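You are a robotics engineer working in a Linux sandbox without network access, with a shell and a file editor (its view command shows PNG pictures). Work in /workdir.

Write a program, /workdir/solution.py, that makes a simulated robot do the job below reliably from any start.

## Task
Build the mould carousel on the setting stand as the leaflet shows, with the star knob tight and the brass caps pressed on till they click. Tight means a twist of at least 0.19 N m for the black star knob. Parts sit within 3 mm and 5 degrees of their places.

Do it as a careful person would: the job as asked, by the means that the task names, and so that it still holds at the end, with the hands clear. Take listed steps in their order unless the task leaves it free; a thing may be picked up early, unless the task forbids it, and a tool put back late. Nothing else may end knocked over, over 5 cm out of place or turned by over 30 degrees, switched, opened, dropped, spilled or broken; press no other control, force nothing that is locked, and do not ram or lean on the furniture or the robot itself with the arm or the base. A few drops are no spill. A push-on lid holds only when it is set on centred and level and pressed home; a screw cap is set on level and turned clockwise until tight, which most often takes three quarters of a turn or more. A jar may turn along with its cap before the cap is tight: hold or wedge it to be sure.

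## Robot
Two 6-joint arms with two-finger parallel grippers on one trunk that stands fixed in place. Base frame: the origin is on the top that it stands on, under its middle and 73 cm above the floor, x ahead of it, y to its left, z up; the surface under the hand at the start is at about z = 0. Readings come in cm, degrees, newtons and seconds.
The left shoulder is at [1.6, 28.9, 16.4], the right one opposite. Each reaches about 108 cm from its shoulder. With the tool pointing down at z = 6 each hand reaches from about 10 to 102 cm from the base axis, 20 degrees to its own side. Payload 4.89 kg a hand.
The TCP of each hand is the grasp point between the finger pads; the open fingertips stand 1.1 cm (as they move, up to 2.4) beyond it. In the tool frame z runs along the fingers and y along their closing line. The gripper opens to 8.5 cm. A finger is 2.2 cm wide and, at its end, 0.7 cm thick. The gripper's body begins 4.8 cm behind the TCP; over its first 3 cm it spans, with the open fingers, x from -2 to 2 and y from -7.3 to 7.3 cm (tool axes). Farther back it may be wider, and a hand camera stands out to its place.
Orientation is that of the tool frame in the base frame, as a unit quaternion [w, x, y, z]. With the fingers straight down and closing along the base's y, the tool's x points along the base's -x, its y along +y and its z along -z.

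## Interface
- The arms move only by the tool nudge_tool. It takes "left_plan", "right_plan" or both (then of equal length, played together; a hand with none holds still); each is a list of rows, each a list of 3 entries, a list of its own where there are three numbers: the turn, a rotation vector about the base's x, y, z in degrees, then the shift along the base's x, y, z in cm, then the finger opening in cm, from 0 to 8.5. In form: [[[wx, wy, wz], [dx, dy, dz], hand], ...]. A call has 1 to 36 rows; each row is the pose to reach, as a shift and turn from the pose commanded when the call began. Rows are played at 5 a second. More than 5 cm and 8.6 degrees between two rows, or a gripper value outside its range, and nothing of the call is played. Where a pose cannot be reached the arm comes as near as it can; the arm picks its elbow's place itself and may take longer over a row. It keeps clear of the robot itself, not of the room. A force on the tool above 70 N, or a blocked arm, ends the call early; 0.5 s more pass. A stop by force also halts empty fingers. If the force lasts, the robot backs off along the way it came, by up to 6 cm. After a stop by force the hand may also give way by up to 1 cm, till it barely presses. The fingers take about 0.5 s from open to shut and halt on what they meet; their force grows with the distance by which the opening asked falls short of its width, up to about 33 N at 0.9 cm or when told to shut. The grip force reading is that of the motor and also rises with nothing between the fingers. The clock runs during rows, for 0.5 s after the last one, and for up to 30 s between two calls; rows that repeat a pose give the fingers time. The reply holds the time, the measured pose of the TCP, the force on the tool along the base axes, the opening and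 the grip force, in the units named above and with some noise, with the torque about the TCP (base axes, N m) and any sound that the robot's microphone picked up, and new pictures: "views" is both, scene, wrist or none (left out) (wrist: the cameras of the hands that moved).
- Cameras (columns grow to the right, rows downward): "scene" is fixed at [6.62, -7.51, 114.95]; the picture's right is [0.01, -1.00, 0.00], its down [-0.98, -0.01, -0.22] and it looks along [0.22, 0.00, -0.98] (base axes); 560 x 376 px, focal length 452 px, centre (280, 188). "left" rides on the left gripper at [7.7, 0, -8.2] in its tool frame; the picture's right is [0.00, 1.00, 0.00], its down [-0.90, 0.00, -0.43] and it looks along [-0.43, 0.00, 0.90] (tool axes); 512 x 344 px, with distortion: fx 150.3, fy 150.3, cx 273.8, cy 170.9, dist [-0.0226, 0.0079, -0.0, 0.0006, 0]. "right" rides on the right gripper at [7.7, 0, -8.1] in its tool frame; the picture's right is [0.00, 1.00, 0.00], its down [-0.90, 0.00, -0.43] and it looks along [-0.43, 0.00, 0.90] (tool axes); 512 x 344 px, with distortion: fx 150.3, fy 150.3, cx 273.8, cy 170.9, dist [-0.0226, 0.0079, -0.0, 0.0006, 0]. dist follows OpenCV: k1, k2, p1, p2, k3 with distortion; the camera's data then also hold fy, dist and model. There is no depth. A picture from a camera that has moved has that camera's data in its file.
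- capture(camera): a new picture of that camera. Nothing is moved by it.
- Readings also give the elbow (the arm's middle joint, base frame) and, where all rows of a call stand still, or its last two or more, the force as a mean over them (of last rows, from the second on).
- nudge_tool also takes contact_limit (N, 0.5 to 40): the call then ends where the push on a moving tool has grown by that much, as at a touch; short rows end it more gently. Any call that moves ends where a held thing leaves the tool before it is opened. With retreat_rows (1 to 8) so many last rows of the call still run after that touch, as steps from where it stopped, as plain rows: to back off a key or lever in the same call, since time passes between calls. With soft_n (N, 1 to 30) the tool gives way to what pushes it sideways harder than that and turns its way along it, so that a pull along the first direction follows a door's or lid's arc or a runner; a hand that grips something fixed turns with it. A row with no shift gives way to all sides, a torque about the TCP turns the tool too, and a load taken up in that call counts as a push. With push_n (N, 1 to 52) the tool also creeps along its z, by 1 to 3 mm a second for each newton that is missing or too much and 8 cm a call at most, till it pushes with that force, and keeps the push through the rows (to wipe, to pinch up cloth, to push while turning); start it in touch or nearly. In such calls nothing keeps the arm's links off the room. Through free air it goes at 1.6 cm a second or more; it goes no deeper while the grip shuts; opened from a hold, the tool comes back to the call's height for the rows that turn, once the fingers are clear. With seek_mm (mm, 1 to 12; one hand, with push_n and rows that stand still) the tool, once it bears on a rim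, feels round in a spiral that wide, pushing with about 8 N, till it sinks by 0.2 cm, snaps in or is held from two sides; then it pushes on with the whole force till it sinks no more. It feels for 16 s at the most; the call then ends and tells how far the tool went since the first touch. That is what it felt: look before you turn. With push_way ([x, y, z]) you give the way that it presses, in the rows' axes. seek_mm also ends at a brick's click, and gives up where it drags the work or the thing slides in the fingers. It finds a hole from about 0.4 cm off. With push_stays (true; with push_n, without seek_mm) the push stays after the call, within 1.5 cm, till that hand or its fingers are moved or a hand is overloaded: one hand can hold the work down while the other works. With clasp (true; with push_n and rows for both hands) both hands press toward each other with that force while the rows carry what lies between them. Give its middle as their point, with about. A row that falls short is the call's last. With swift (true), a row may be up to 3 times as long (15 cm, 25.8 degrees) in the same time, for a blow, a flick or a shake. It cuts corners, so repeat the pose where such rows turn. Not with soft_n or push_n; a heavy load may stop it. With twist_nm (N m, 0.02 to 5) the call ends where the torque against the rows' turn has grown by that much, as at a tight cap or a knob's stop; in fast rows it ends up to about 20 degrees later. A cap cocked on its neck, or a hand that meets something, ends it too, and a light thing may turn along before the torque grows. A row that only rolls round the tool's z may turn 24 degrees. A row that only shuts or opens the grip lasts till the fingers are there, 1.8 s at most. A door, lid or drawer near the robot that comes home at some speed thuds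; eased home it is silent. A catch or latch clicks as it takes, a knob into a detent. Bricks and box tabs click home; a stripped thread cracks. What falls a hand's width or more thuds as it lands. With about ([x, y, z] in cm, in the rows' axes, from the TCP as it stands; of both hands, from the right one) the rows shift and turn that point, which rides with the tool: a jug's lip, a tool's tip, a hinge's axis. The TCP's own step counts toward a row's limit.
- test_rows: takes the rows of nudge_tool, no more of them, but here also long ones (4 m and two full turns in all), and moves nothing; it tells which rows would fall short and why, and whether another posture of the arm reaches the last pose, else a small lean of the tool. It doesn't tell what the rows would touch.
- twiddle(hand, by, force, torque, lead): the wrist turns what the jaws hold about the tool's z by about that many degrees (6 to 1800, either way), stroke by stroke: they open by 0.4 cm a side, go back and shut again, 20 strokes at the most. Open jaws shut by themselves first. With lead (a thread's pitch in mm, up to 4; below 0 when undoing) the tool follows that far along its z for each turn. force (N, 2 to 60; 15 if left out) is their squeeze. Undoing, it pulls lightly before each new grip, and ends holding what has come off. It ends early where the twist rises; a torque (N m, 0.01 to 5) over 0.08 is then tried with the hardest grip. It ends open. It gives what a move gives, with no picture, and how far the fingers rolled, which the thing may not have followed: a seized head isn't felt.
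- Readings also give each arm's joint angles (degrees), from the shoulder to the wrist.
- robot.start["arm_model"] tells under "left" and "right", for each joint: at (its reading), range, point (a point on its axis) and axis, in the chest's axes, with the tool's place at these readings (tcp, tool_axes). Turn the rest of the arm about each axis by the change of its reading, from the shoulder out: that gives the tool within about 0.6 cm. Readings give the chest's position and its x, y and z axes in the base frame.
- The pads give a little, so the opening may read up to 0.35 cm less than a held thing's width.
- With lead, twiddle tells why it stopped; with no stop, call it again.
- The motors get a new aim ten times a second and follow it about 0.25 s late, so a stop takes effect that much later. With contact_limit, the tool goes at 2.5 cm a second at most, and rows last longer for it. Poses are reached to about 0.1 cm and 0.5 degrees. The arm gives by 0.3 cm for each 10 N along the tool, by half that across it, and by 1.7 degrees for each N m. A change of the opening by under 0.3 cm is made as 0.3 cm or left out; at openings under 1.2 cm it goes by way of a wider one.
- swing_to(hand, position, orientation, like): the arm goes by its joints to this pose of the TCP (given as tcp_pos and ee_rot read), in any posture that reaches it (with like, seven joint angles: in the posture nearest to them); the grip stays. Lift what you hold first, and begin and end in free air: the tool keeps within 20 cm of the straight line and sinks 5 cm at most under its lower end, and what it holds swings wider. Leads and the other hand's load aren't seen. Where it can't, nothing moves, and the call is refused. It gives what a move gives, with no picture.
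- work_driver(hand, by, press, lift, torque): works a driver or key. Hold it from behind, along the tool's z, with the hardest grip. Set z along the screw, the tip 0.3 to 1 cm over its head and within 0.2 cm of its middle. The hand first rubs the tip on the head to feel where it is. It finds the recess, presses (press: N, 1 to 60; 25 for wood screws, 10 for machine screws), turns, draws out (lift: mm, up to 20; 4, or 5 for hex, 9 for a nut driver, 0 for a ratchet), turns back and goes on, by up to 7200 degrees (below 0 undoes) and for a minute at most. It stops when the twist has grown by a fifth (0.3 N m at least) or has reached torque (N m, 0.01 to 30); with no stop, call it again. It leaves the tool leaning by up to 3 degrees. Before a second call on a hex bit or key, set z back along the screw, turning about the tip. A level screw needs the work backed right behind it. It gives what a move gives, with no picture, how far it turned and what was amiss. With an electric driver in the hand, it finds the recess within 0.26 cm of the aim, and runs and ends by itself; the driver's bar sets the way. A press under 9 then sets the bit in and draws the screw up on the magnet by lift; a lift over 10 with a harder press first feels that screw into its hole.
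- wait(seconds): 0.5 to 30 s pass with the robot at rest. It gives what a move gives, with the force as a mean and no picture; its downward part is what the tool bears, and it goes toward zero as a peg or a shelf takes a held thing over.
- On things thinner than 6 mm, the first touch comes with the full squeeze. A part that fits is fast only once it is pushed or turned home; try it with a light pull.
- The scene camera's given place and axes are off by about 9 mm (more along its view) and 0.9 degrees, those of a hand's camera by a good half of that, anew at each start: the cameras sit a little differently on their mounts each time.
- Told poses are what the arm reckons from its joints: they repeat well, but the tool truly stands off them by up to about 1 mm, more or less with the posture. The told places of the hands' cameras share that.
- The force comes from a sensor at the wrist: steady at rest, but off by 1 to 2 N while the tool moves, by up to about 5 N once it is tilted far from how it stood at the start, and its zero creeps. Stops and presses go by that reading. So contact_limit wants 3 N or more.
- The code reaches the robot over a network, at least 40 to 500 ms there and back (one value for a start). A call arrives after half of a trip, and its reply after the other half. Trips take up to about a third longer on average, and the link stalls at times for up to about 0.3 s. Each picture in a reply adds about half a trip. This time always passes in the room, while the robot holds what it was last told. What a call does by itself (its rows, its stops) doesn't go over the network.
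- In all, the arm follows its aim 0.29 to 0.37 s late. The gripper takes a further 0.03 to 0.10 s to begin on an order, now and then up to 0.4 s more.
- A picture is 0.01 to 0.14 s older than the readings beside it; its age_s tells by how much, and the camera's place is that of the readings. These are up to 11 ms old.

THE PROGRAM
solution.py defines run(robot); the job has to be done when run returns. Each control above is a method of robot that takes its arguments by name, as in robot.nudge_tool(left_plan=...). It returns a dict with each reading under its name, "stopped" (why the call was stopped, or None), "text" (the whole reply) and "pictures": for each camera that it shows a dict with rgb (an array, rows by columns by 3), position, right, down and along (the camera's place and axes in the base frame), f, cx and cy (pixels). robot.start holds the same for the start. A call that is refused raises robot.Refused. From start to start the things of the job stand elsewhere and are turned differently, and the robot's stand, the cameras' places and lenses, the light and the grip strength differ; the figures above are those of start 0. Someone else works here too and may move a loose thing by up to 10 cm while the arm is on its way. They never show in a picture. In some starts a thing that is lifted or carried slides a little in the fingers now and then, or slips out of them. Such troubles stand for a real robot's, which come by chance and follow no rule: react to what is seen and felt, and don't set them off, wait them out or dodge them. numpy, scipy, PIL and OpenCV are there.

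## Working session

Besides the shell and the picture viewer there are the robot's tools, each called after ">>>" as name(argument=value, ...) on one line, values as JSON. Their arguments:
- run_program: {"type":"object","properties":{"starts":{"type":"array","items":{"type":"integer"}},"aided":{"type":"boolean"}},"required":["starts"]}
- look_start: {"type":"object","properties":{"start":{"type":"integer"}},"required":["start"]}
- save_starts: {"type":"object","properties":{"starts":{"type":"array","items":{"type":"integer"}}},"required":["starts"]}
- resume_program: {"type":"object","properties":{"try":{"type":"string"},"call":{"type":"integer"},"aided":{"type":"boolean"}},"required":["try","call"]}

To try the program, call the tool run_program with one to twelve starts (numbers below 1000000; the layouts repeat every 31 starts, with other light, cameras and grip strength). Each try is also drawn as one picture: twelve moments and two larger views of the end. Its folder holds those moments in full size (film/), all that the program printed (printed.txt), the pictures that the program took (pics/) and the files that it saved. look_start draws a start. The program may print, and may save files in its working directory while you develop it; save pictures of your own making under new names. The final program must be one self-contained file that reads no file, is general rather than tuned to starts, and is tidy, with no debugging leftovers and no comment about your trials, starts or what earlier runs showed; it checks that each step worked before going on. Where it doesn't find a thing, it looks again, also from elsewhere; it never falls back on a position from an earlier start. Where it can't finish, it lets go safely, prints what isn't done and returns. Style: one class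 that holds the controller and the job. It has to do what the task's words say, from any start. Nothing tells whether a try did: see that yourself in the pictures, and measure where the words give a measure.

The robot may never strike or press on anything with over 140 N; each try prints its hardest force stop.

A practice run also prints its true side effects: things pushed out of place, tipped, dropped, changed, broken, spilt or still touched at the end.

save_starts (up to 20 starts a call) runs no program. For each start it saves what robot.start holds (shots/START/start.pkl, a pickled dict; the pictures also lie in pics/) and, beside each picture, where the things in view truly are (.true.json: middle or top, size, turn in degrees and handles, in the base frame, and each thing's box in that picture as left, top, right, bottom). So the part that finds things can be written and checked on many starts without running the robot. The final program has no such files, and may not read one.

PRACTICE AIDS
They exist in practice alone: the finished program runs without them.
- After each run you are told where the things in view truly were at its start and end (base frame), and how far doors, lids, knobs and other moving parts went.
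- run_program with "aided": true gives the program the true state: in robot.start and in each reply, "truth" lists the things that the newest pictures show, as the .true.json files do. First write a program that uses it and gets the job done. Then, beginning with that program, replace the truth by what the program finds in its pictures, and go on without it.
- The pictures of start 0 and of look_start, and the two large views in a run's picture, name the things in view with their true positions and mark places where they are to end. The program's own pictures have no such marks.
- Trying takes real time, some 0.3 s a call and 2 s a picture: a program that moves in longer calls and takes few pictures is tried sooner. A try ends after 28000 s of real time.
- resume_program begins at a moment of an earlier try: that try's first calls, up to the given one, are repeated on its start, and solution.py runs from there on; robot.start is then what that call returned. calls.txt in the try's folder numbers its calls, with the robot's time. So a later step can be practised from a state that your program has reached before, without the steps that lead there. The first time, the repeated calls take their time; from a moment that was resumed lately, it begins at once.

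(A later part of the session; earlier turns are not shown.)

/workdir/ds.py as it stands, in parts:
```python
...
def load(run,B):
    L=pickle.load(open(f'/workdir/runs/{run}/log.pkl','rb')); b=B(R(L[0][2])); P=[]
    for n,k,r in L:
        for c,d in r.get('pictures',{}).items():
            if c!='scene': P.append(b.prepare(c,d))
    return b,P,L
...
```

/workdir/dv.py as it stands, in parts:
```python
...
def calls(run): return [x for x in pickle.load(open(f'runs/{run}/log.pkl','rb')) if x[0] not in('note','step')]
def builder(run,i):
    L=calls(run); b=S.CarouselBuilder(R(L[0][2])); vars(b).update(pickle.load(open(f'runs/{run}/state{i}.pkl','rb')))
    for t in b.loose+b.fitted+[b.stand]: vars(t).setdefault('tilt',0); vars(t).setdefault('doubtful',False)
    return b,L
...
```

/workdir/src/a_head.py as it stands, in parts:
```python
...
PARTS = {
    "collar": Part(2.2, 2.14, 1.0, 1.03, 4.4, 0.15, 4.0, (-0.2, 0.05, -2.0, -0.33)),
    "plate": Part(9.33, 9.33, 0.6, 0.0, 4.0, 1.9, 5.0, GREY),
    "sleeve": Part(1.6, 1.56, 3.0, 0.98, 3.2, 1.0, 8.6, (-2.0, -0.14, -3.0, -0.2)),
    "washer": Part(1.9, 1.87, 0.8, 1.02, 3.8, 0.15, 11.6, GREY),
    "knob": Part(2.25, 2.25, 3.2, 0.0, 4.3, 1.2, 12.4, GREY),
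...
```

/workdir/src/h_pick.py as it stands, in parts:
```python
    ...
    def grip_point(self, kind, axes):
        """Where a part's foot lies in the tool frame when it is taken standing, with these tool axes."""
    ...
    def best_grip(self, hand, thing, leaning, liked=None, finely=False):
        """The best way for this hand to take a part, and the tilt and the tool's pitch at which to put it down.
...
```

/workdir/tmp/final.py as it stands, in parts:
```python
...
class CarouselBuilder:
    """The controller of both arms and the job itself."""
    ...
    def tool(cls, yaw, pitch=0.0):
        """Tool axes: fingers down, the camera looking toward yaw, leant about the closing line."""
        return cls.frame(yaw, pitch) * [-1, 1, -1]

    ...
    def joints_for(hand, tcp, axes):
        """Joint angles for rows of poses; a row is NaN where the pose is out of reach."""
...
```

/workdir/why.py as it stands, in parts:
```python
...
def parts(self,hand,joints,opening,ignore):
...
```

>>> run_program(starts=[24,25,26,27,28,29,30,54,46,47,52,53])

```text
start 24: the program ran to its end; ended at 1504 s after 588 calls; force stops 0; side effects: none; picture: runs/023_start24/film.png
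truly, at the start (base frame, cm): bronze thrust collar middle [39.5, -13.7, 0.5], turned -8.0 degrees; carousel plate middle [14.4, -17.6, 3.5], turned 91.0 degrees; red spacer sleeve middle [26.1, -33.8, 1.5], turned -151.0 degrees; clamp washer middle [49.4, 0.3, 0.4], turned -17.0 degrees; blue seat ring middle [30.7, -61.3, 0.5], turned -176.0 degrees; nylon cup mould middle [18.5, -33.8, 2.3], turned -43.0 degrees; blue seat ring middle [13.1, -54.8, 0.5], turned 59.0 degrees; nylon cup mould middle [53.8, -76.9, 2.3], turned 14.0 degrees; blue seat ring middle [23.1, -45.6, 0.5], turned -160.0 degrees; nylon cup mould middle [40.2, -50.7, 2.3], turned 130.0 degrees; blue seat ring middle [28.8, -77.6, 0.5], turned 21.0 degrees; nylon cup mould middle [13.1, -82.7, 2.3], turned 62.0 degrees; blue seat ring middle [28.8, -85.9, 0.5], turned 168.0 degrees; nylon cup mould middle [44.7, -82.3, 2.3], turned -128.0 degrees; brass mould cap middle [32.8, -51.6, 0.7], turned -80.0 degrees; brass mould cap middle [15.3, -64.8, 0.7], turned 162.0 degrees
truly, at the end (base frame, cm): carousel plate middle [35.7, -41.0, 8.5], turned 56.0 degrees; red spacer sleeve middle [35.7, -41.0, 10.1], turned -180.0 degrees; clamp washer middle [35.7, -41.0, 12.0], turned -91.0 degrees; blue seat ring middle [37.5, -34.6, 6.1], turned 175.0 degrees; nylon cup mould middle [30.5, -45.1, 8.8], turned -67.0 degrees; blue seat ring middle [30.6, -45.0, 6.1], turned 113.0 degrees; nylon cup mould middle [42.3, -40.8, 8.8], turned 38.0 degrees; blue seat ring middle [30.2, -37.3, 6.1], turned -161.0 degrees; nylon cup mould middle [30.3, -37.3, 8.8], turned 148.0 degrees; blue seat ring middle [38.0, -47.2, 6.1], turned 68.0 degrees; nylon cup mould middle [37.5, -34.6, 8.8], turned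 -157.0 degrees; blue seat ring middle [42.3, -40.8, 6.1], turned -160.0 degrees; nylon cup mould middle [38.0, -47.2, 8.8], turned -104.0 degrees; brass mould cap middle [38.0, -47.2, 11.8], turned -66.0 degrees; brass mould cap middle [30.6, -45.1, 11.8], turned -89.0 degrees; brass mould cap middle [30.3, -37.3, 11.8], turned 46.0 degrees
The carousel is built: the knob is tight and all five caps are pressed on.

start 25: the program ran to its end; ended at 1309 s after 588 calls; force stops 0; side effects: none; picture: runs/023_start25/film.png
truly, at the start (base frame, cm): bronze thrust collar middle [59.1, 29.8, 0.5], turned -8.0 degrees; carousel plate middle [33.3, 25.9, 3.5], turned -93.0 degrees; red spacer sleeve middle [47.8, 33.0, 1.5], turned 54.0 degrees; clamp washer middle [44.0, 9.3, 0.4], turned 135.0 degrees; blue seat ring middle [18.6, 5.3, 0.5], turned 86.0 degrees; nylon cup mould middle [21.2, -42.1, 2.3], turned -101.0 degrees; blue seat ring middle [33.2, -43.5, 0.5], turned -138.0 degrees; nylon cup mould middle [41.8, -35.9, 2.3], turned 180.0 degrees; blue seat ring middle [31.9, -11.8, 0.5], turned -60.0 degrees; nylon cup mould middle [29.4, -23.3, 2.3], turned 157.0 degrees; blue seat ring middle [20.4, -12.1, 0.5], turned 76.0 degrees; nylon cup mould middle [25.7, -30.6, 2.3], turned -15.0 degrees; blue seat ring middle [51.5, -31.2, 0.5], turned 37.0 degrees; nylon cup mould middle [48.3, -47.8, 2.3], turned -69.0 degrees; brass mould cap middle [45.9, 1.6, 0.7], turned -107.0 degrees; brass mould cap middle [47.8, -9.8, 0.7], turned -21.0 degrees
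truly, at the end (base frame, cm): carousel plate middle [35.7, -1.0, 8.5], turned -89.0 degrees; clamp washer middle [35.7, -1.0, 12.0], turned 152.0 degrees; blue seat ring middle [30.3, 2.8, 6.1], turned 157.0 degrees; nylon cup mould middle [30.4, -4.9, 8.8], turned 42.0 degrees; blue seat ring middle [37.8, -7.2, 6.1], turned -100.0 degrees; nylon cup mould middle [37.7, 5.3, 8.8], turned 166.0 degrees; blue seat ring middle [30.4, -4.9, 6.1], turned -107.0 degrees; nylon cup mould middle [42.3, -0.9, 8.8], turned -179.0 degrees; blue seat ring middle [37.7, 5.4, 6.1], turned 62.0 degrees; nylon cup mould middle [30.3, 2.8, 8.8], turned 1.0 degrees; blue seat ring middle [42.3, -0.9, 6.1], turned 84.0 degrees; nylon cup mould middle [37.8, -7.2, 8.8], turned -54.0 degrees; brass mould cap middle [42.3, -0.9, 11.8], turned -24.0 degrees; brass mould cap middle [30.4, -4.9, 11.8], turned -91.0 degrees; brass mould cap middle [30.3, 2.8, 11.8], turned -79.0 degrees; brass mould cap middle [37.7, 5.3, 11.8], turned -2.0 degrees
The carousel is built: the knob is tight and all five caps are pressed on.

start 26: the program ran to its end; ended at 1397 s after 587 calls; force stops 0; side effects: none; picture: runs/023_start26/film.png
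truly, at the start (base frame, cm): bronze thrust collar middle [44.2, 8.9, 0.5], turned 138.0 degrees; carousel plate middle [37.0, 26.7, 3.5], turned 4.0 degrees; red spacer sleeve middle [52.2, 32.4, 1.5], turned -109.0 degrees; clamp washer middle [58.8, 32.8, 0.4], turned -141.0 degrees; blue seat ring middle [37.5, -21.2, 0.5], turned -132.0 degrees; nylon cup mould middle [44.4, -47.1, 2.3], turned -46.0 degrees; blue seat ring middle [48.4, -20.9, 0.5], turned 56.0 degrees; nylon cup mould middle [27.0, 7.0, 2.3], turned -95.0 degrees; blue seat ring middle [32.6, -37.3, 0.5], turned 46.0 degrees; nylon cup mould middle [27.7, -17.1, 2.3], turned 63.0 degrees; blue seat ring middle [19.1, -44.1, 0.5], turned -49.0 degrees; nylon cup mould middle [42.4, -34.4, 2.3], turned 139.0 degrees; blue seat ring middle [33.0, -47.0, 0.5], turned 137.0 degrees; brass mould cap middle [35.2, -9.4, 0.7], turned 44.0 degrees; brass mould cap middle [46.7, -14.1, 0.7], turned -107.0 degrees; brass mould cap middle [24.5, -2.6, 0.7], turned 24.0 degrees
truly, at the end (base frame, cm): carousel plate middle [35.7, -1.0, 8.5], turned -16.0 degrees; red spacer sleeve middle [35.7, -0.9, 10.1], turned -120.0 degrees; clamp washer middle [35.7, -1.0, 12.0], turned -126.0 degrees; blue seat ring middle [42.3, -0.8, 6.1], turned -101.0 degrees; nylon cup mould middle [30.5, -5.0, 8.8], turned 22.0 degrees; blue seat ring middle [37.6, 5.4, 6.1], turned -21.0 degrees; nylon cup mould middle [30.3, 2.8, 8.8], turned -86.0 degrees; blue seat ring middle [30.3, 2.7, 6.1], turned 69.0 degrees; nylon cup mould middle [42.3, -0.8, 8.8], turned 85.0 degrees; blue seat ring middle [37.9, -7.2, 6.1], turned -161.0 degrees; nylon cup mould middle [37.6, 5.4, 8.8], turned 122.0 degrees; blue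 seat ring middle [30.5, -5.0, 6.1], turned -158.0 degrees; nylon cup mould middle [37.9, -7.2, 8.8], turned -25.0 degrees; brass mould cap middle [30.2, 2.8, 11.8], turned -148.0 degrees; brass mould cap middle [37.6, 5.4, 11.8], turned -177.0 degrees; brass mould cap middle [30.5, -5.0, 11.8], turned -74.0 degrees
The carousel is built: the knob is tight and all five caps are pressed on.

start 27: the program ran to its end; ended at 1459 s after 591 calls; force stops 0; side effects: none; picture: runs/023_start27/film.png
truly, at the start (base frame, cm): bronze thrust collar middle [50.2, 12.2, 0.5], turned -87.0 degrees; carousel plate middle [34.2, 24.3, 3.5], turned 106.0 degrees; red spacer sleeve middle [49.7, 29.2, 1.5], turned 30.0 degrees; clamp washer middle [63.4, 29.4, 0.4], turned 117.0 degrees; blue seat ring middle [46.6, -7.4, 0.5], turned 70.0 degrees; nylon cup mould middle [18.9, -37.1, 2.3], turned 83.0 degrees; blue seat ring middle [12.1, -10.5, 0.5], turned -126.0 degrees; nylon cup mould middle [16.2, 0.2, 2.3], turned 171.0 degrees; blue seat ring middle [39.0, -37.3, 0.5], turned 127.0 degrees; nylon cup mould middle [47.7, -39.5, 2.3], turned 160.0 degrees; blue seat ring middle [34.2, -12.1, 0.5], turned -94.0 degrees; nylon cup mould middle [55.4, -33.1, 2.3], turned 43.0 degrees; blue seat ring middle [30.2, -49.3, 0.5], turned 37.0 degrees; nylon cup mould middle [26.4, -16.2, 2.3], turned -56.0 degrees; brass mould cap middle [27.5, -32.9, 0.7], turned 171.0 degrees; brass mould cap middle [40.6, -27.5, 0.7], turned -94.0 degrees
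truly, at the end (base frame, cm): carousel plate middle [35.7, -0.9, 8.5], turned 127.0 degrees; clamp washer middle [35.7, -0.9, 12.0], turned 90.0 degrees; blue seat ring middle [37.6, 5.4, 6.1], turned 83.0 degrees; nylon cup mould middle [30.5, -4.9, 8.8], turned -104.0 degrees; blue seat ring middle [37.9, -7.2, 6.1], turned 39.0 degrees; nylon cup mould middle [37.8, -7.2, 8.8], turned -152.0 degrees; blue seat ring middle [30.3, 2.8, 6.1], turned 146.0 degrees; nylon cup mould middle [30.3, 2.8, 8.8], turned 179.0 degrees; blue seat ring middle [42.3, -0.8, 6.1], turned -141.0 degrees; nylon cup mould middle [37.6, 5.4, 8.8], turned 91.0 degrees; blue seat ring middle [30.4, -4.9, 6.1], turned 20.0 degrees; nylon cup mould middle [42.3, -0.8, 8.8], turned -25.0 degrees; brass mould cap middle [30.3, 2.8, 11.8], turned -176.0 degrees; brass mould cap middle [30.4, -4.9, 11.8], turned -33.0 degrees; brass mould cap middle [42.3, -0.8, 11.8], turned -106.0 degrees; brass mould cap middle [37.6, 5.4, 11.8], turned -165.0 degrees
The carousel is built: the knob is tight and all five caps are pressed on.

start 28: the program ran to its end; ended at 1529 s after 624 calls; force stops 0; side effects: none; picture: runs/023_start28/film.png
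truly, at the start (base frame, cm): bronze thrust collar middle [48.9, -13.8, 0.5], turned 158.0 degrees; carousel plate middle [35.5, 25.4, 3.5], turned 9.0 degrees; red spacer sleeve middle [49.9, 18.6, 1.5], turned -175.0 degrees; clamp washer middle [59.0, 29.0, 0.4], turned 54.0 degrees; blue seat ring middle [10.8, -10.3, 0.5], turned -163.0 degrees; nylon cup mould middle [34.0, 8.6, 2.3], turned -38.0 degrees; blue seat ring middle [22.3, -20.2, 0.5], turned 92.0 degrees; nylon cup mould middle [43.0, -44.9, 2.3], turned -114.0 degrees; blue seat ring middle [53.0, -47.2, 0.5], turned 38.0 degrees; nylon cup mould middle [26.5, -29.5, 2.3], turned 69.0 degrees; blue seat ring middle [44.7, -21.9, 0.5], turned -83.0 degrees; nylon cup mould middle [18.6, -47.0, 2.3], turned -16.0 degrees; blue seat ring middle [27.2, -44.3, 0.5], turned -126.0 degrees; nylon cup mould middle [50.8, -35.2, 2.3], turned -40.0 degrees; brass mould cap middle [25.3, -3.8, 0.7], turned -54.0 degrees; brass mould cap middle [36.3, -19.9, 0.7], turned -86.0 degrees
truly, at the end (base frame, cm): carousel plate middle [35.7, -1.0, 8.5], turned -18.0 degrees; red spacer sleeve middle [35.7, -1.0, 10.1], turned -168.0 degrees; clamp washer middle [35.7, -1.0, 12.0], turned 84.0 degrees; blue seat ring middle [30.4, -4.8, 6.1], turned 127.0 degrees; nylon cup mould middle [42.3, -1.0, 8.8], turned -23.0 degrees; blue seat ring middle [37.7, -7.3, 6.1], turned 171.0 degrees; nylon cup mould middle [30.4, 2.9, 8.8], turned -89.0 degrees; blue seat ring middle [30.3, 3.0, 6.1], turned 8.0 degrees; nylon cup mould middle [37.8, 5.3, 8.8], turned 61.0 degrees; blue seat ring middle [42.3, -1.0, 6.1], turned -145.0 degrees; nylon cup mould middle [30.4, -4.8, 8.8], turned 49.0 degrees; blue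 seat ring middle [37.8, 5.3, 6.1], turned -152.0 degrees; nylon cup mould middle [37.7, -7.3, 8.8], turned -29.0 degrees; brass mould cap middle [37.7, -7.2, 11.8], turned -8.0 degrees; brass mould cap middle [42.3, -1.0, 11.8], turned -67.0 degrees; brass mould cap middle [30.3, -4.8, 11.8], turned 25.0 degrees
The carousel is built: the knob is tight and all five caps are pressed on.

start 29: the program ran to its end; ended at 1393 s after 596 calls; force stops 0; side effects: none; picture: runs/023_start29/film.png
truly, at the start (base frame, cm): bronze thrust collar middle [41.3, 17.9, 0.5], turned -71.0 degrees; carousel plate middle [24.1, 13.9, 3.5], turned -87.0 degrees; red spacer sleeve middle [44.5, 31.9, 1.5], turned 83.0 degrees; clamp washer middle [59.3, 31.6, 0.4], turned 82.0 degrees; blue seat ring middle [43.9, 7.7, 0.5], turned -155.0 degrees; nylon cup mould middle [37.1, -17.1, 2.3], turned -92.0 degrees; blue seat ring middle [28.3, -24.5, 0.5], turned 102.0 degrees; nylon cup mould middle [21.3, -14.0, 2.3], turned -88.0 degrees; blue seat ring middle [17.0, -26.7, 0.5], turned -88.0 degrees; nylon cup mould middle [38.0, -33.1, 2.3], turned -80.0 degrees; blue seat ring middle [20.3, -46.6, 0.5], turned 50.0 degrees; nylon cup mould middle [60.3, -32.0, 2.3], turned 26.0 degrees; blue seat ring middle [23.5, -37.3, 0.5], turned 176.0 degrees; nylon cup mould middle [50.1, -44.6, 2.3], turned -96.0 degrees; brass mould cap middle [35.3, -10.2, 0.7], turned -71.0 degrees; brass mould cap middle [21.7, -0.8, 0.7], turned -142.0 degrees
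truly, at the end (base frame, cm): carousel plate middle [35.7, -1.0, 8.5], turned -89.0 degrees; red spacer sleeve middle [35.7, -0.9, 10.1], turned 121.0 degrees; clamp washer middle [35.7, -1.0, 12.0], turned 92.0 degrees; blue seat ring middle [37.6, 5.4, 6.1], turned -128.0 degrees; nylon cup mould middle [30.3, 2.8, 8.8], turned -83.0 degrees; blue seat ring middle [42.3, -0.8, 6.1], turned 132.0 degrees; nylon cup mould middle [42.3, -0.8, 8.8], turned -64.0 degrees; blue seat ring middle [30.5, -4.9, 6.1], turned -139.0 degrees; nylon cup mould middle [37.6, 5.4, 8.8], turned -93.0 degrees; blue seat ring middle [37.9, -7.2, 6.1], turned 170.0 degrees; nylon cup mould middle [30.4, -5.0, 8.8], turned 63.0 degrees; blue seat ring middle [30.3, 2.8, 6.1], turned -142.0 degrees; nylon cup mould middle [37.9, -7.2, 8.8], turned 37.0 degrees; brass mould cap middle [30.3, 2.8, 11.8], turned -162.0 degrees; brass mould cap middle [30.4, -4.9, 11.8], turned -153.0 degrees; brass mould cap middle [42.3, -0.8, 11.8], turned -130.0 degrees
The carousel is built: the knob is tight and all five caps are pressed on.

start 30: the program ran to its end; ended at 1227 s after 538 calls; force stops 0; side effects: none; picture: runs/023_start30/film.png
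truly, at the start (base frame, cm): bronze thrust collar middle [49.4, 7.6, 0.5], turned -110.0 degrees; carousel plate middle [37.9, 24.1, 3.5], turned -90.0 degrees; red spacer sleeve middle [62.5, 30.2, 1.5], turned -49.0 degrees; clamp washer middle [55.9, 22.7, 0.4], turned -94.0 degrees; blue seat ring middle [22.8, 1.3, 0.5], turned 127.0 degrees; nylon cup mould middle [18.9, 11.9, 2.3], turned -87.0 degrees; blue seat ring middle [22.7, -8.5, 0.5], turned -7.0 degrees; nylon cup mould middle [32.2, -18.0, 2.3], turned -171.0 degrees; blue seat ring middle [12.7, -6.4, 0.5], turned 60.0 degrees; nylon cup mould middle [31.1, -28.5, 2.3], turned -113.0 degrees; blue seat ring middle [21.4, -31.9, 0.5], turned 87.0 degrees; nylon cup mould middle [36.5, -37.5, 2.3], turned -87.0 degrees; blue seat ring middle [58.4, -38.9, 0.5], turned 126.0 degrees; nylon cup mould middle [42.5, -46.5, 2.3], turned 26.0 degrees; brass mould cap middle [43.6, -19.6, 0.7], turned 78.0 degrees; brass mould cap middle [48.5, -24.3, 0.7], turned 14.0 degrees
truly, at the end (base frame, cm): carousel plate middle [35.7, -0.9, 8.5], turned -88.0 degrees; clamp washer middle [35.7, -1.0, 12.0], turned -135.0 degrees; blue seat ring middle [30.3, 2.8, 6.1], turned -5.0 degrees; nylon cup mould middle [30.4, -5.0, 8.8], turned -125.0 degrees; blue seat ring middle [42.3, -0.8, 6.1], turned -5.0 degrees; nylon cup mould middle [30.3, 2.8, 8.8], turned -155.0 degrees; blue seat ring middle [37.9, -7.2, 6.1], turned -104.0 degrees; nylon cup mould middle [42.3, -0.8, 8.8], turned -90.0 degrees; blue seat ring middle [37.6, 5.4, 6.1], turned 172.0 degrees; nylon cup mould middle [37.5, 5.4, 8.8], turned -101.0 degrees; blue seat ring middle [30.5, -5.0, 6.1], turned 156.0 degrees; nylon cup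 mould middle [37.9, -7.2, 8.8], turned 41.0 degrees; brass mould cap middle [30.2, 2.8, 11.8], turned 89.0 degrees; brass mould cap middle [37.6, 5.4, 11.8], turned -14.0 degrees; brass mould cap middle [30.5, -5.0, 11.8], turned 65.0 degrees; brass mould cap middle [42.3, -0.8, 11.8], turned 134.0 degrees
The carousel is built: the knob is tight and all five caps are pressed on.

start 54: the program ran to its end; ended at 1348 s after 548 calls; force stops 0; side effects: none; picture: runs/023_start54/film.png
truly, at the start (base frame, cm): bronze thrust collar middle [44.3, -31.2, 0.5], turned -128.0 degrees; carousel plate middle [32.7, -13.3, 3.5], turned -83.0 degrees; red spacer sleeve middle [49.8, -8.7, 1.5], turned 149.0 degrees; clamp washer middle [57.6, -7.9, 0.4], turned 19.0 degrees; blue seat ring middle [25.8, -33.6, 0.5], turned -158.0 degrees; nylon cup mould middle [15.6, -70.8, 2.3], turned 11.0 degrees; blue seat ring middle [17.0, -58.0, 0.5], turned -123.0 degrees; nylon cup mould middle [45.4, -49.1, 2.3], turned 157.0 degrees; blue seat ring middle [49.0, -71.7, 0.5], turned 54.0 degrees; nylon cup mould middle [29.1, -51.8, 2.3], turned -178.0 degrees; blue seat ring middle [28.1, -76.2, 0.5], turned -63.0 degrees; nylon cup mould middle [17.7, -81.5, 2.3], turned -69.0 degrees; blue seat ring middle [57.6, -74.8, 0.5], turned -16.0 degrees; nylon cup mould middle [36.0, -79.8, 2.3], turned -74.0 degrees; brass mould cap middle [43.7, -81.4, 0.7], turned -118.0 degrees; brass mould cap middle [14.3, -51.0, 0.7], turned 54.0 degrees
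truly, at the end (base frame, cm): carousel plate middle [35.7, -41.0, 8.5], turned -160.0 degrees; red spacer sleeve middle [35.7, -41.0, 10.1], turned 95.0 degrees; clamp washer middle [35.7, -41.0, 12.0], turned -51.0 degrees; blue seat ring middle [30.2, -37.3, 6.1], turned -92.0 degrees; nylon cup mould middle [37.6, -34.7, 8.8], turned 151.0 degrees; blue seat ring middle [30.5, -45.1, 6.1], turned -58.0 degrees; nylon cup mould middle [30.5, -45.1, 8.8], turned 82.0 degrees; blue seat ring middle [37.6, -34.7, 6.1], turned 34.0 degrees; nylon cup mould middle [38.0, -47.2, 8.8], turned -159.0 degrees; blue seat ring middle [42.3, -40.8, 6.1], turned -31.0 degrees; nylon cup mould middle [42.3, -40.8, 8.8], turned 2.0 degrees; blue seat ring middle [38.0, -47.2, 6.1], turned 1.0 degrees; nylon cup mould middle [30.3, -37.3, 8.8], turned -23.0 degrees; brass mould cap middle [38.0, -47.2, 11.8], turned -96.0 degrees; brass mould cap middle [14.3, -51.0, 0.7], turned 54.0 degrees; brass mould cap middle [30.3, -37.3, 11.8], turned -38.0 degrees
Stopped: no room to take the cap. Not fitted: 1 x cap

start 46: the program ran to its end; ended at 1256 s after 524 calls; force stops 0; side effects: none; picture: runs/023_start46/film.png
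truly, at the start (base frame, cm): bronze thrust collar middle [48.1, 4.2, 0.5], turned -66.0 degrees; carousel plate middle [28.6, -4.6, 3.5], turned 137.0 degrees; red spacer sleeve middle [50.0, 11.2, 1.5], turned 31.0 degrees; clamp washer middle [33.4, 14.6, 0.4], turned 87.0 degrees; blue seat ring middle [47.7, -45.6, 0.5], turned -4.0 degrees; nylon cup mould middle [39.0, -58.6, 2.3], turned 68.0 degrees; blue seat ring middle [34.4, -68.5, 0.5], turned -92.0 degrees; nylon cup mould middle [12.1, -58.8, 2.3], turned 66.0 degrees; blue seat ring middle [38.1, -36.6, 0.5], turned 171.0 degrees; nylon cup mould middle [31.3, -59.6, 2.3], turned 100.0 degrees; blue seat ring middle [19.2, -67.3, 0.5], turned 138.0 degrees; nylon cup mould middle [23.1, -50.2, 2.3], turned 175.0 degrees; blue seat ring middle [12.4, -26.3, 0.5], turned 102.0 degrees; nylon cup mould middle [55.7, -63.3, 2.3], turned 149.0 degrees; brass mould cap middle [26.1, -24.8, 0.7], turned 65.0 degrees; brass mould cap middle [37.1, -44.3, 0.7], turned 54.0 degrees
truly, at the end (base frame, cm): carousel plate middle [35.7, -21.0, 8.5], turned 126.0 degrees; blue seat ring middle [37.7, -14.7, 6.1], turned 56.0 degrees; nylon cup mould middle [37.7, -14.7, 8.8], turned 152.0 degrees; blue seat ring middle [30.4, -24.8, 6.1], turned -15.0 degrees; nylon cup mould middle [37.7, -27.2, 8.8], turned 165.0 degrees; blue seat ring middle [42.3, -20.9, 6.1], turned 170.0 degrees; nylon cup mould middle [42.3, -21.0, 8.8], turned 179.0 degrees; blue seat ring middle [30.4, -17.1, 6.1], turned -143.0 degrees; nylon cup mould middle [30.4, -24.8, 8.8], turned -104.0 degrees; blue seat ring middle [37.7, -27.2, 6.1], turned 43.0 degrees; nylon cup mould middle [30.4, -17.1, 8.8], turned 69.0 degrees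; brass mould cap middle [30.3, -17.1, 11.8], turned 63.0 degrees; brass mould cap middle [42.3, -21.0, 11.8], turned 88.0 degrees; brass mould cap middle [30.3, -24.8, 11.8], turned -53.0 degrees; brass mould cap middle [37.7, -14.7, 11.8], turned 61.0 degrees; brass mould cap middle [37.7, -27.2, 11.8], turned -112.0 degrees
The carousel is built: the knob is tight and all five caps are pressed on.

start 47: the program ran to its end; ended at 1289 s after 529 calls; force stops 0; side effects: none; picture: runs/023_start47/film.png
truly, at the start (base frame, cm): bronze thrust collar middle [42.6, -8.3, 0.5], turned -8.0 degrees; carousel plate middle [34.2, 16.6, 3.5], turned 160.0 degrees; red spacer sleeve middle [49.1, 34.3, 1.5], turned -40.0 degrees; clamp washer middle [39.0, 34.0, 0.4], turned 73.0 degrees; blue seat ring middle [23.2, -34.7, 0.5], turned 60.0 degrees; nylon cup mould middle [30.7, -14.5, 2.3], turned -90.0 degrees; blue seat ring middle [16.2, -16.3, 0.5], turned -170.0 degrees; nylon cup mould middle [19.6, -44.1, 2.3], turned 175.0 degrees; blue seat ring middle [25.0, -22.8, 0.5], turned 65.0 degrees; nylon cup mould middle [32.9, -36.3, 2.3], turned 92.0 degrees; blue seat ring middle [49.1, -30.4, 0.5], turned -130.0 degrees; nylon cup mould middle [37.4, -28.8, 2.3], turned -36.0 degrees; blue seat ring middle [48.2, -39.9, 0.5], turned 91.0 degrees; nylon cup mould middle [40.8, -36.7, 2.3], turned -94.0 degrees; brass mould cap middle [32.4, -21.6, 0.7], turned 49.0 degrees; brass mould cap middle [59.5, -34.8, 0.7], turned -145.0 degrees
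truly, at the end (base frame, cm): carousel plate middle [30.7, -0.9, 8.5], turned 125.0 degrees; red spacer sleeve middle [30.7, -0.9, 10.1], turned -37.0 degrees; clamp washer middle [30.7, -1.0, 12.0], turned 44.0 degrees; blue seat ring middle [25.5, 3.0, 6.1], turned 132.0 degrees; nylon cup mould middle [32.9, 5.3, 8.8], turned -73.0 degrees; blue seat ring middle [25.3, -4.7, 6.1], turned -61.0 degrees; nylon cup mould middle [32.6, -7.3, 8.8], turned -32.0 degrees; blue seat ring middle [32.9, 5.3, 6.1], turned 70.0 degrees; nylon cup mould middle [25.5, 3.0, 8.8], turned 103.0 degrees; blue seat ring middle [37.3, -1.1, 6.1], turned -89.0 degrees; nylon cup mould middle [37.3, -1.1, 8.8], turned -3.0 degrees; blue seat ring middle [32.6, -7.2, 6.1], turned 156.0 degrees; nylon cup mould middle [25.3, -4.7, 8.8], turned -34.0 degrees; brass mould cap middle [37.3, -1.1, 11.8], turned 68.0 degrees; brass mould cap middle [32.6, -7.3, 11.8], turned -66.0 degrees; brass mould cap middle [25.3, -4.7, 11.8], turned 2.0 degrees
The carousel is built: the knob is tight and all five caps are pressed on.

start 52: the program ran to its end; ended at 1407 s after 527 calls; force stops 0; side effects: none; picture: runs/023_start52/film.png
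truly, at the start (base frame, cm): bronze thrust collar middle [51.0, 26.4, 0.5], turned 88.0 degrees; carousel plate middle [24.7, 14.7, 3.5], turned 178.0 degrees; red spacer sleeve middle [44.3, -13.4, 1.5], turned -61.0 degrees; clamp washer middle [55.3, 19.4, 0.4], turned -177.0 degrees; blue seat ring middle [36.5, -30.6, 0.5], turned 126.0 degrees; nylon cup mould middle [31.7, -43.2, 2.3], turned -91.0 degrees; blue seat ring middle [44.8, -22.6, 0.5], turned 98.0 degrees; nylon cup mould middle [15.6, -51.3, 2.3], turned 178.0 degrees; blue seat ring middle [48.1, -42.8, 0.5], turned 38.0 degrees; nylon cup mould middle [40.0, -40.3, 2.3], turned -74.0 degrees; blue seat ring middle [16.8, -23.3, 0.5], turned -168.0 degrees; nylon cup mould middle [24.7, -28.1, 2.3], turned -100.0 degrees; blue seat ring middle [19.0, -41.0, 0.5], turned -93.0 degrees; nylon cup mould middle [28.0, -35.7, 2.3], turned -65.0 degrees; brass mould cap middle [43.6, -5.4, 0.7], turned 59.0 degrees; brass mould cap middle [35.1, -3.2, 0.7], turned 28.0 degrees
truly, at the end (base frame, cm): carousel plate middle [35.7, -11.0, 8.5], turned 125.0 degrees; red spacer sleeve middle [35.8, -11.0, 10.1], turned 63.0 degrees; clamp washer middle [35.7, -11.0, 12.0], turned 130.0 degrees; blue seat ring middle [42.4, -11.1, 6.1], turned 158.0 degrees; nylon cup mould middle [30.5, -7.1, 8.8], turned -84.0 degrees; blue seat ring middle [37.9, -4.7, 6.1], turned 23.0 degrees; nylon cup mould middle [15.6, -51.3, 2.3], turned 178.0 degrees; blue seat ring middle [37.7, -17.3, 6.1], turned 119.0 degrees; nylon cup mould middle [37.9, -4.8, 8.8], turned -90.0 degrees; blue seat ring middle [30.5, -7.1, 6.1], turned 104.0 degrees; nylon cup mould middle [37.7, -17.3, 8.8], turned -92.0 degrees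; blue seat ring middle [30.4, -14.8, 6.1], turned 119.0 degrees; nylon cup mould middle [42.3, -11.1, 8.8], turned -43.0 degrees; brass mould cap middle [40.9, 14.2, 0.7], turned -156.0 degrees; brass mould cap middle [43.9, 20.3, 0.7], turned 98.0 degrees; brass mould cap middle [20.0, -3.7, 0.7], turned -106.0 degrees
Stopped: no room to take the cup. Not fitted: 1 x cup, 5 x cap

start 53: the program did not end by itself; ended at 960 s after 390 calls; force stops 0; side effects: none; picture: runs/023_start53/film.png
truly, at the start (base frame, cm): bronze thrust collar middle [48.4, 6.8, 0.5], turned -12.0 degrees; carousel plate middle [38.9, 25.4, 3.5], turned -79.0 degrees; red spacer sleeve middle [57.8, 20.2, 1.5], turned -7.0 degrees; clamp washer middle [57.5, 39.4, 0.4], turned -88.0 degrees; blue seat ring middle [22.7, -8.1, 0.5], turned 106.0 degrees; nylon cup mould middle [41.3, 8.2, 2.3], turned 172.0 degrees; blue seat ring middle [59.8, -37.0, 0.5], turned -87.0 degrees; nylon cup mould middle [46.1, -4.3, 2.3], turned -49.0 degrees; blue seat ring middle [37.1, -18.1, 0.5], turned 98.0 degrees; nylon cup mould middle [35.5, -36.9, 2.3], turned -121.0 degrees; blue seat ring middle [45.1, -32.7, 0.5], turned 173.0 degrees; nylon cup mould middle [9.5, -26.2, 2.3], turned 76.0 degrees; blue seat ring middle [54.9, -47.2, 0.5], turned -32.0 degrees; nylon cup mould middle [36.2, -48.9, 2.3], turned -157.0 degrees; brass mould cap middle [42.8, -24.1, 0.7], turned -77.0 degrees; brass mould cap middle [23.7, -41.2, 0.7], turned 9.0 degrees
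truly, at the end (base frame, cm): carousel plate middle [35.7, -1.0, 8.5], turned -165.0 degrees; red spacer sleeve middle [35.7, -1.0, 10.1], turned -3.0 degrees; clamp washer middle [35.7, -1.0, 12.0], turned -172.0 degrees; blue seat ring middle [38.0, 5.1, 6.1], turned 36.0 degrees; nylon cup mould middle [37.5, -7.4, 8.8], turned 164.0 degrees; blue seat ring middle [30.5, 3.0, 6.1], turned -80.0 degrees; nylon cup mould middle [38.0, 5.1, 8.8], turned -81.0 degrees; blue seat ring middle [37.5, -7.4, 6.1], turned 110.0 degrees; nylon cup mould middle [42.2, -1.3, 8.8], turned -105.0 degrees; blue seat ring middle [42.3, -1.3, 6.1], turned -175.0 degrees; nylon cup mould middle [9.5, -26.2, 2.3], turned 76.0 degrees; blue seat ring middle [30.2, -4.6, 6.1], turned 26.0 degrees; nylon cup mould middle [36.2, -48.9, 2.3], turned -157.0 degrees; brass mould cap middle [42.8, -24.1, 0.7], turned -77.0 degrees; brass mould cap middle [23.7, -41.2, 0.7], turned 9.0 degrees; brass mould cap middle [46.2, -15.1, 0.7], turned 11.0 degrees
```

```bash
cd /workdir; python3 sm.py 023 | cut -c1-230; ls -la runs/023_start53 | head -30; tail -5 runs/023_start53/calls.txt | cut -c1-250; cat runs/023_start53/printed.txt | tail
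```

```text
023_start24 step 20 calls 588 seeks 8 slips 
  step1: #131 fingers met something on way to plate;
  step6: #302 ring moved;
   PRINT The carousel is built: the knob is tight and all five caps are pressed on.
023_start25 step 20 calls 588 seeks 6 slips cup#378:0.4 
  step7: #267 DROP;
  step19: #515 DROP;*
   PRINT The carousel is built: the knob is tight and all five caps are pressed on.
023_start26 step 20 calls 587 seeks 10 slips 
  step0: #39 collar moved; #46 no loose collar;
   PRINT The carousel is built: the knob is tight and all five caps are pressed on.
023_start27 step 20 calls 591 seeks 8 slips 
  step8: #333 ring does not slide on;
   PRINT The carousel is built: the knob is tight and all five caps are pressed on.
023_start28 step 20 calls 624 seeks 6 slips 
  step6: #255 ring moved;
  step12: #412 DROP;
  step14: #507 SHORT;
   PRINT The carousel is built: the knob is tight and all five caps are pressed on.
023_start29 step 20 calls 596 seeks 4 slips 
  step1: #67 cap moved;
  step2: #109 DROP;
  step8: #322 DROP;
  step15: #484 DROP;
   PRINT The carousel is built: the knob is tight and all five caps are pressed on.
023_start30 step 20 calls 538 seeks 6 slips 
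  step1: #78 cap moved;
   PRINT The carousel is built: the knob is tight and all five caps are pressed on.
023_start46 step 20 calls 524 seeks 4 slips 
  step3: #102 washer moved;
  step4: #122 knob moved;
   PRINT The carousel is built: the knob is tight and all five caps are pressed on.
023_start47 step 20 calls 529 seeks 4 slips 
   PRINT The carousel is built: the knob is tight and all five caps are pressed on.
023_start52 step 14 calls 527 seeks 1 slips 
  step5: #261 ring moved;
  step14: #456 no room to take cup;******
   PRINT Stopped: no room to take the cup. Not fitted: 1 x cup, 5 x cap
runs/023_start53 [Errno 2] No such file or directory: 'runs/023_start53/log.pkl'
023_start54 step 19 calls 548 seeks 6 slips 
  step19: #504 no room to take cap;******
   PRINT Stopped: no room to take the cap. Not fitted: 1 x cap
total 27468
drwxr-xr-x  4 agent agent    4096 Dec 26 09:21 .
drwxr-xr-x 58 agent agent    4096 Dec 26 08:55 ..
-rw-r--r--  1 agent agent    8583 Jan  1  1970 calls.txt
drwxr-xr-x  2 agent agent    4096 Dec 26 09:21 film
-rw-r--r--  1 agent agent 1445639 Jan  1  1970 film.png
drwxr-xr-x  2 agent agent    4096 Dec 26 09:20 pics
-rw-r--r--  1 agent agent       0 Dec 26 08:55 printed.txt
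-rw-r--r--  1 agent agent  101390 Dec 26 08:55 solution.py
-rw-r--r--  1 agent agent 1896002 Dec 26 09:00 state0.pkl
-rw-r--r--  1 agent agent 1896086 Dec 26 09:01 state1.pkl
-rw-r--r--  1 agent agent 1896167 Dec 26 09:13 state10.pkl
-rw-r--r--  1 agent agent 1896173 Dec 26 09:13 state11.pkl
-rw-r--r--  1 agent agent 1896182 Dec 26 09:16 state12.pkl
-rw-r--r--  1 agent agent 1896188 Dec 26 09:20 state13.pkl
-rw-r--r--  1 agent agent 1896085 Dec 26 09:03 state2.pkl
-rw-r--r--  1 agent agent 1896089 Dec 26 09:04 state3.pkl
-rw-r--r--  1 agent agent 1896107 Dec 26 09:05 state4.pkl
-rw-r--r--  1 agent agent 1896121 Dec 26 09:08 state5.pkl
-rw-r--r--  1 agent agent 1896128 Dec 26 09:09 state6.pkl
-rw-r--r--  1 agent agent 1896134 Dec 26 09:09 state7.pkl
-rw-r--r--  1 agent agent 1896152 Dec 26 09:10 state8.pkl
-rw-r--r--  1 agent agent 1896161 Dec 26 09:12 state9.pkl
386 934.6 s nudge_tool
387 956.1 s nudge_tool
388 958.3 s nudge_tool
389 960.1 s nudge_tool
390 960.2 s capture
```

```bash
cd /workdir && free -m; cat /sys/fs/cgroup/memory.max /sys/fs/cgroup/memory.peak /sys/fs/cgroup/memory.events 2>/dev/null; nproc; tail -22 runs/023_start53/calls.txt | tr '\n' ';'; ls -la --time-style=full-iso runs/023_start53/pics | tail -5; ls -la --time-style=full-iso runs/023_start53 | grep "film\|state1[23]"; ls -la runs/023_start52/log.pkl; df -h /workdir | tail -1
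```

```text
               total        used        free      shared  buff/cache   available
Mem:            3984         419        2295          13        1502        3565
Swap:              0           0           0
2
369 900.0 s nudge_tool;370 901.9 s nudge_tool;371 903.6 s nudge_tool;372 903.7 s capture;373 909.5 s nudge_tool;374 909.7 s capture;375 915.5 s nudge_tool;376 916.9 s nudge_tool;377 917.0 s capture;378 918.6 s nudge_tool;379 924.6 s nudge_tool;380 926.0 s nudge_tool;381 926.1 s capture;382 927.4 s nudge_tool;383 928.6 s nudge_tool;384 929.7 s nudge_tool;385 930.9 s nudge_tool;386 934.6 s nudge_tool;387 956.1 s nudge_tool;388 958.3 s nudge_tool;389 960.1 s nudge_tool;390 960.2 s capture;-rw-r--r-- 1 agent agent 263908 1970-01-01 00:00:00.000000000 +0000 426_left.png
-rw-r--r-- 1 agent agent    271 1970-01-01 00:00:00.000000000 +0000 430_left.json
-rw-r--r-- 1 agent agent 272671 1970-01-01 00:00:00.000000000 +0000 430_left.png
-rw-r--r-- 1 agent agent    271 1970-01-01 00:00:00.000000000 +0000 440_left.json
-rw-r--r-- 1 agent agent 273292 1970-01-01 00:00:00.000000000 +0000 440_left.png
drwxr-xr-x  2 agent agent    4096 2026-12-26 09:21:31.775748751 +0000 film
-rw-r--r--  1 agent agent 1445639 1970-01-01 00:00:00.000000000 +0000 film.png
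-rw-r--r--  1 agent agent 1896182 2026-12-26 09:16:09.019735138 +0000 state12.pkl
-rw-r--r--  1 agent agent 1896188 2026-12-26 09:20:03.197516924 +0000 state13.pkl
-rw-r--r-- 1 agent agent 70964065 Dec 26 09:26 runs/023_start52/log.pkl
/dev/vda        252G  6.8G   75G   9% /
```

View /workdir/runs/023_start53/film.png

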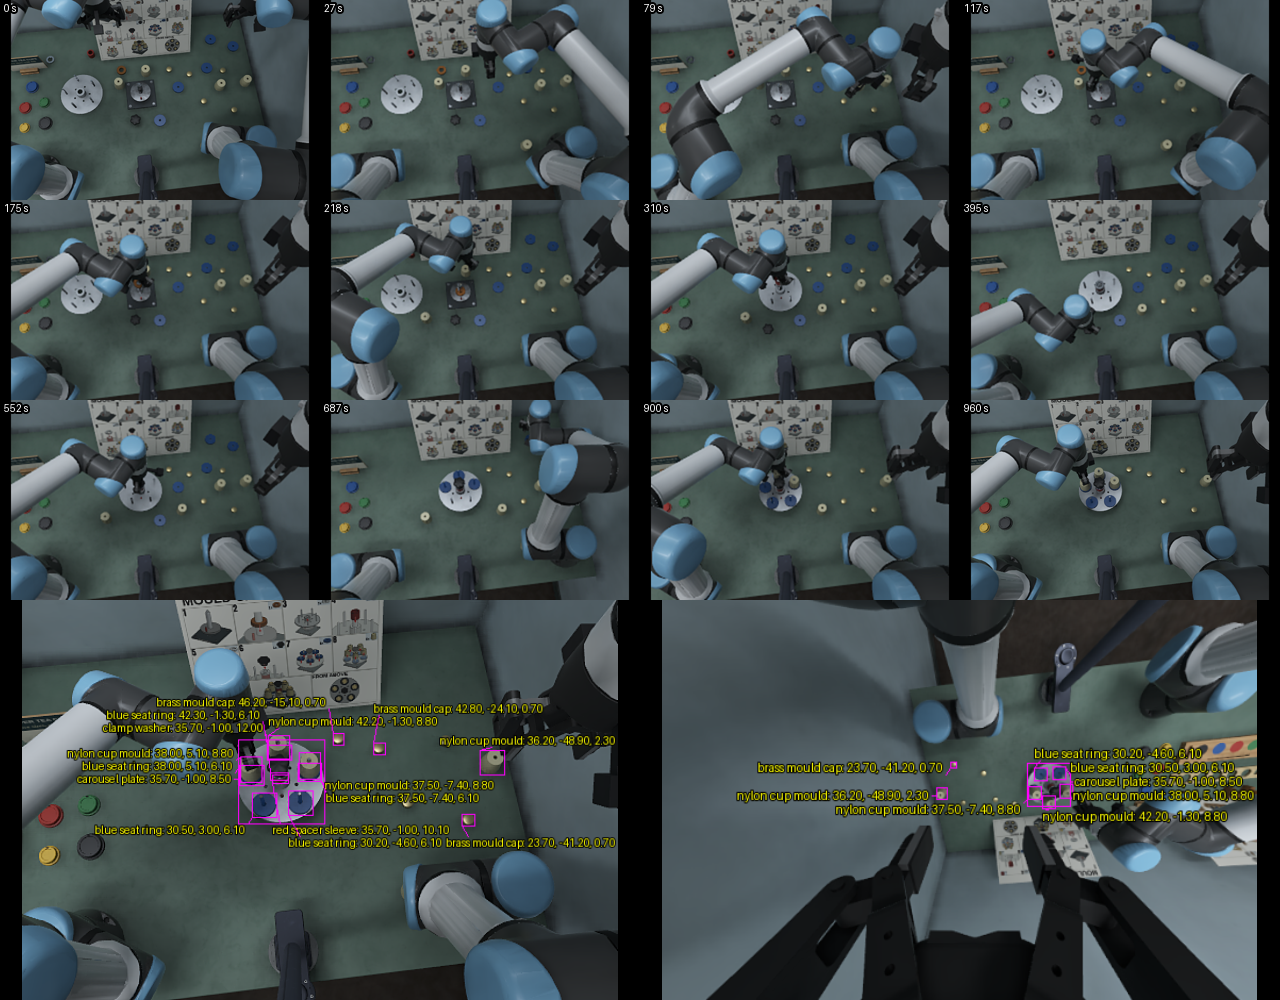

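```bash
cd /workdir && cat > t_q.py <<'E'
from why import *
import tracemalloc,time
L=calls('023_start52'); b=S.CarouselBuilder(R(L[0][2])); vars(b).update(pickle.load(open('runs/023_start53/state13.pkl','rb')))
for t in b.loose:
  if t.kind=='cup':
    for h in S.HANDS:
        tracemalloc.start(); t0=time.time(); c=b.best_grip(h,t,True).cost; print(t.place,h,c,tracemalloc.get_traced_memory()[1]>>20,'MB',round(time.time()-t0,1)); tracemalloc.stop()
for run,st,kind in (('023_start54',19,'cap'),('023_start52',14,'cup')):
    b,L=builder(run,st); t=[t for t in b.loose if t.kind==kind][0]; print(t.place,b.side_wall)
    turns,pit=(v.ravel() for v in np.meshgrid(np.arange(0,360,5),np.arange(-70,81,5)))
    axes=b.tool(turns,pit); tcp=t.place-np.einsum('nij,nj->ni',axes,b.grip_point(kind,axes))
    for hand in S.HANDS:
      J=b.joints_for(hand,tcp+.2*S.UP,axes); okk=np.isfinite(J).all(1)
      if not okk.any(): continue
      P=parts(b,hand,J[okk],S.PARTS[kind].width+1.6,[t]); m=np.min([P[:,0]-.9,P[:,2]-.15,P[:,4]-.15,P[:,6]-3,P[:,7],P[:,8]-1.2],0)
      for i in np.argsort(-m)[:6]: print(hand,turns[okk][i],pit[okk][i],np.degrees(J[okk][i]).round(),P[i])
E
python3 t_q.py
```

```text
[ 36.11 -48.88   0.  ] left 1.7322190078144288 19 MB 0.1
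[ 36.11 -48.88   0.  ] right 4.151169218021928 52 MB 0.1
[  9.46 -26.1    0.  ] left inf 1355 MB 2.8
[  9.46 -26.1    0.  ] right 3.760202858144171 15 MB 0.1
[ 14.22 -51.02   0.  ] -94.0
left 200 -45 [ 65.  74.  26.  96.  45. -97.] [16.24 32.   -1.31 85.    0.6  59.    1.51 24.41 16.95]
left 20 45 [65. 74. 26. 96. 45. 83.] [16.24 32.   -0.02 45.    3.46 52.    1.51 24.41 18.31]
left 20 40 [66. 74. 25. 96. 50. 85.] [18.03 32.    1.56 45.    3.74 47.    1.48 24.41 17.88]
left 25 50 [ 64.  71.  36. 106.  40.  89.] [14.61 32.   -1.52 45.    3.15 52.    1.48 24.44 18.71]
left 205 -50 [ 64.  71.  36. 106.  40. -91.] [14.61 32.   -1.52 45.   -0.57 59.    1.48 24.44 17.3 ]
left 25 45 [ 65.  71.  35. 106.  45.  90.] [16.35 32.    0.05 45.    3.46 47.    1.32 24.44 18.32]
right 310 75 [-70.  26. 134.  85. 110.  -5.] [14.95 32.    5.   32.    0.77 58.   29.37  0.05  7.98]
right 315 75 [-67.  26. 134.  86. 111.  -6.] [15.74 32.    5.   32.    0.77 58.   28.49  0.04  7.69]
right 310 70 [-71.  21. 136.  89. 109.  -7.] [16.41 32.    5.   32.    1.67 47.   29.45 -0.07  7.88]
right 315 70 [-67.  21. 136.  89. 111.  -8.] [17.16 32.    5.   32.    1.67 47.   28.62 -0.09  7.58]
right 305 75 [-74.  26. 134.  85. 108.  -5.] [14.32 32.    5.   32.    0.77 58.   30.04 -0.16  8.26]
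right 320 75 [-64.  26. 134.  86. 113.  -6.] [16.69 32.    4.86 63.    0.77 58.   27.57 -0.18  7.39]
[ 15.62 -51.35   0.  ] -63.75
left 20 65 [62. 80. 20. 82. 26. 71.] [ 7.76 79.    1.02 65.    4.07 47.    2.31 24.41 19.56]
left 25 70 [61. 75. 34. 98. 20. 78.] [ 7.42 32.    0.54 28.    3.66 47.    2.28 24.41 19.82]
left 20 60 [62. 78. 21. 86. 31. 75.] [ 7.67 79.    1.06 65.    4.47 47.    2.27 24.4  19.31]
left 25 65 [ 61.  74.  34. 101.  25.  82.] [ 8.22 79.    1.24 65.    4.07 47.    2.25 24.42 19.61]
left 20 55 [63. 77. 21. 89. 36. 78.] [ 7.54 80.    1.09 65.    4.84 47.    2.22 24.4  19.02]
left 200 -55 [  63.   77.   21.   89.   36. -102.] [ 7.54 62.    1.09 53.    0.11 59.    2.22 24.4  18.17]
right 145 -25 [-75. -31. 156. 106. 106. 143.] [ 1.14 41.    0.32 53.    6.41 48.   13.69  0.18 10.71]
right 325 25 [-75. -31. 156. 106. 106. -37.] [ 1.14 41.    0.32 65.    6.41 47.   13.69  0.05  6.64]
right 330 25 [-73. -31. 157. 106. 107. -40.] [ 1.91 41.    0.18 65.    6.41 47.   13.24 -0.11  6.33]
right 150 -25 [-73. -31. 157. 106. 107. 140.] [ 1.91 41.    0.18 53.    6.41 48.   13.24 -0.11 10.56]
right 330 30 [-69. -24. 154. 106. 108. -35.] [ 1.01 41.    0.24 65.    6.24 47.   17.37 -0.16  6.14]
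right 150 -30 [-69. -24. 154. 106. 108. 145.] [ 1.01 41.    0.24 53.    5.75 59.   17.37 -0.16 10.28]
```

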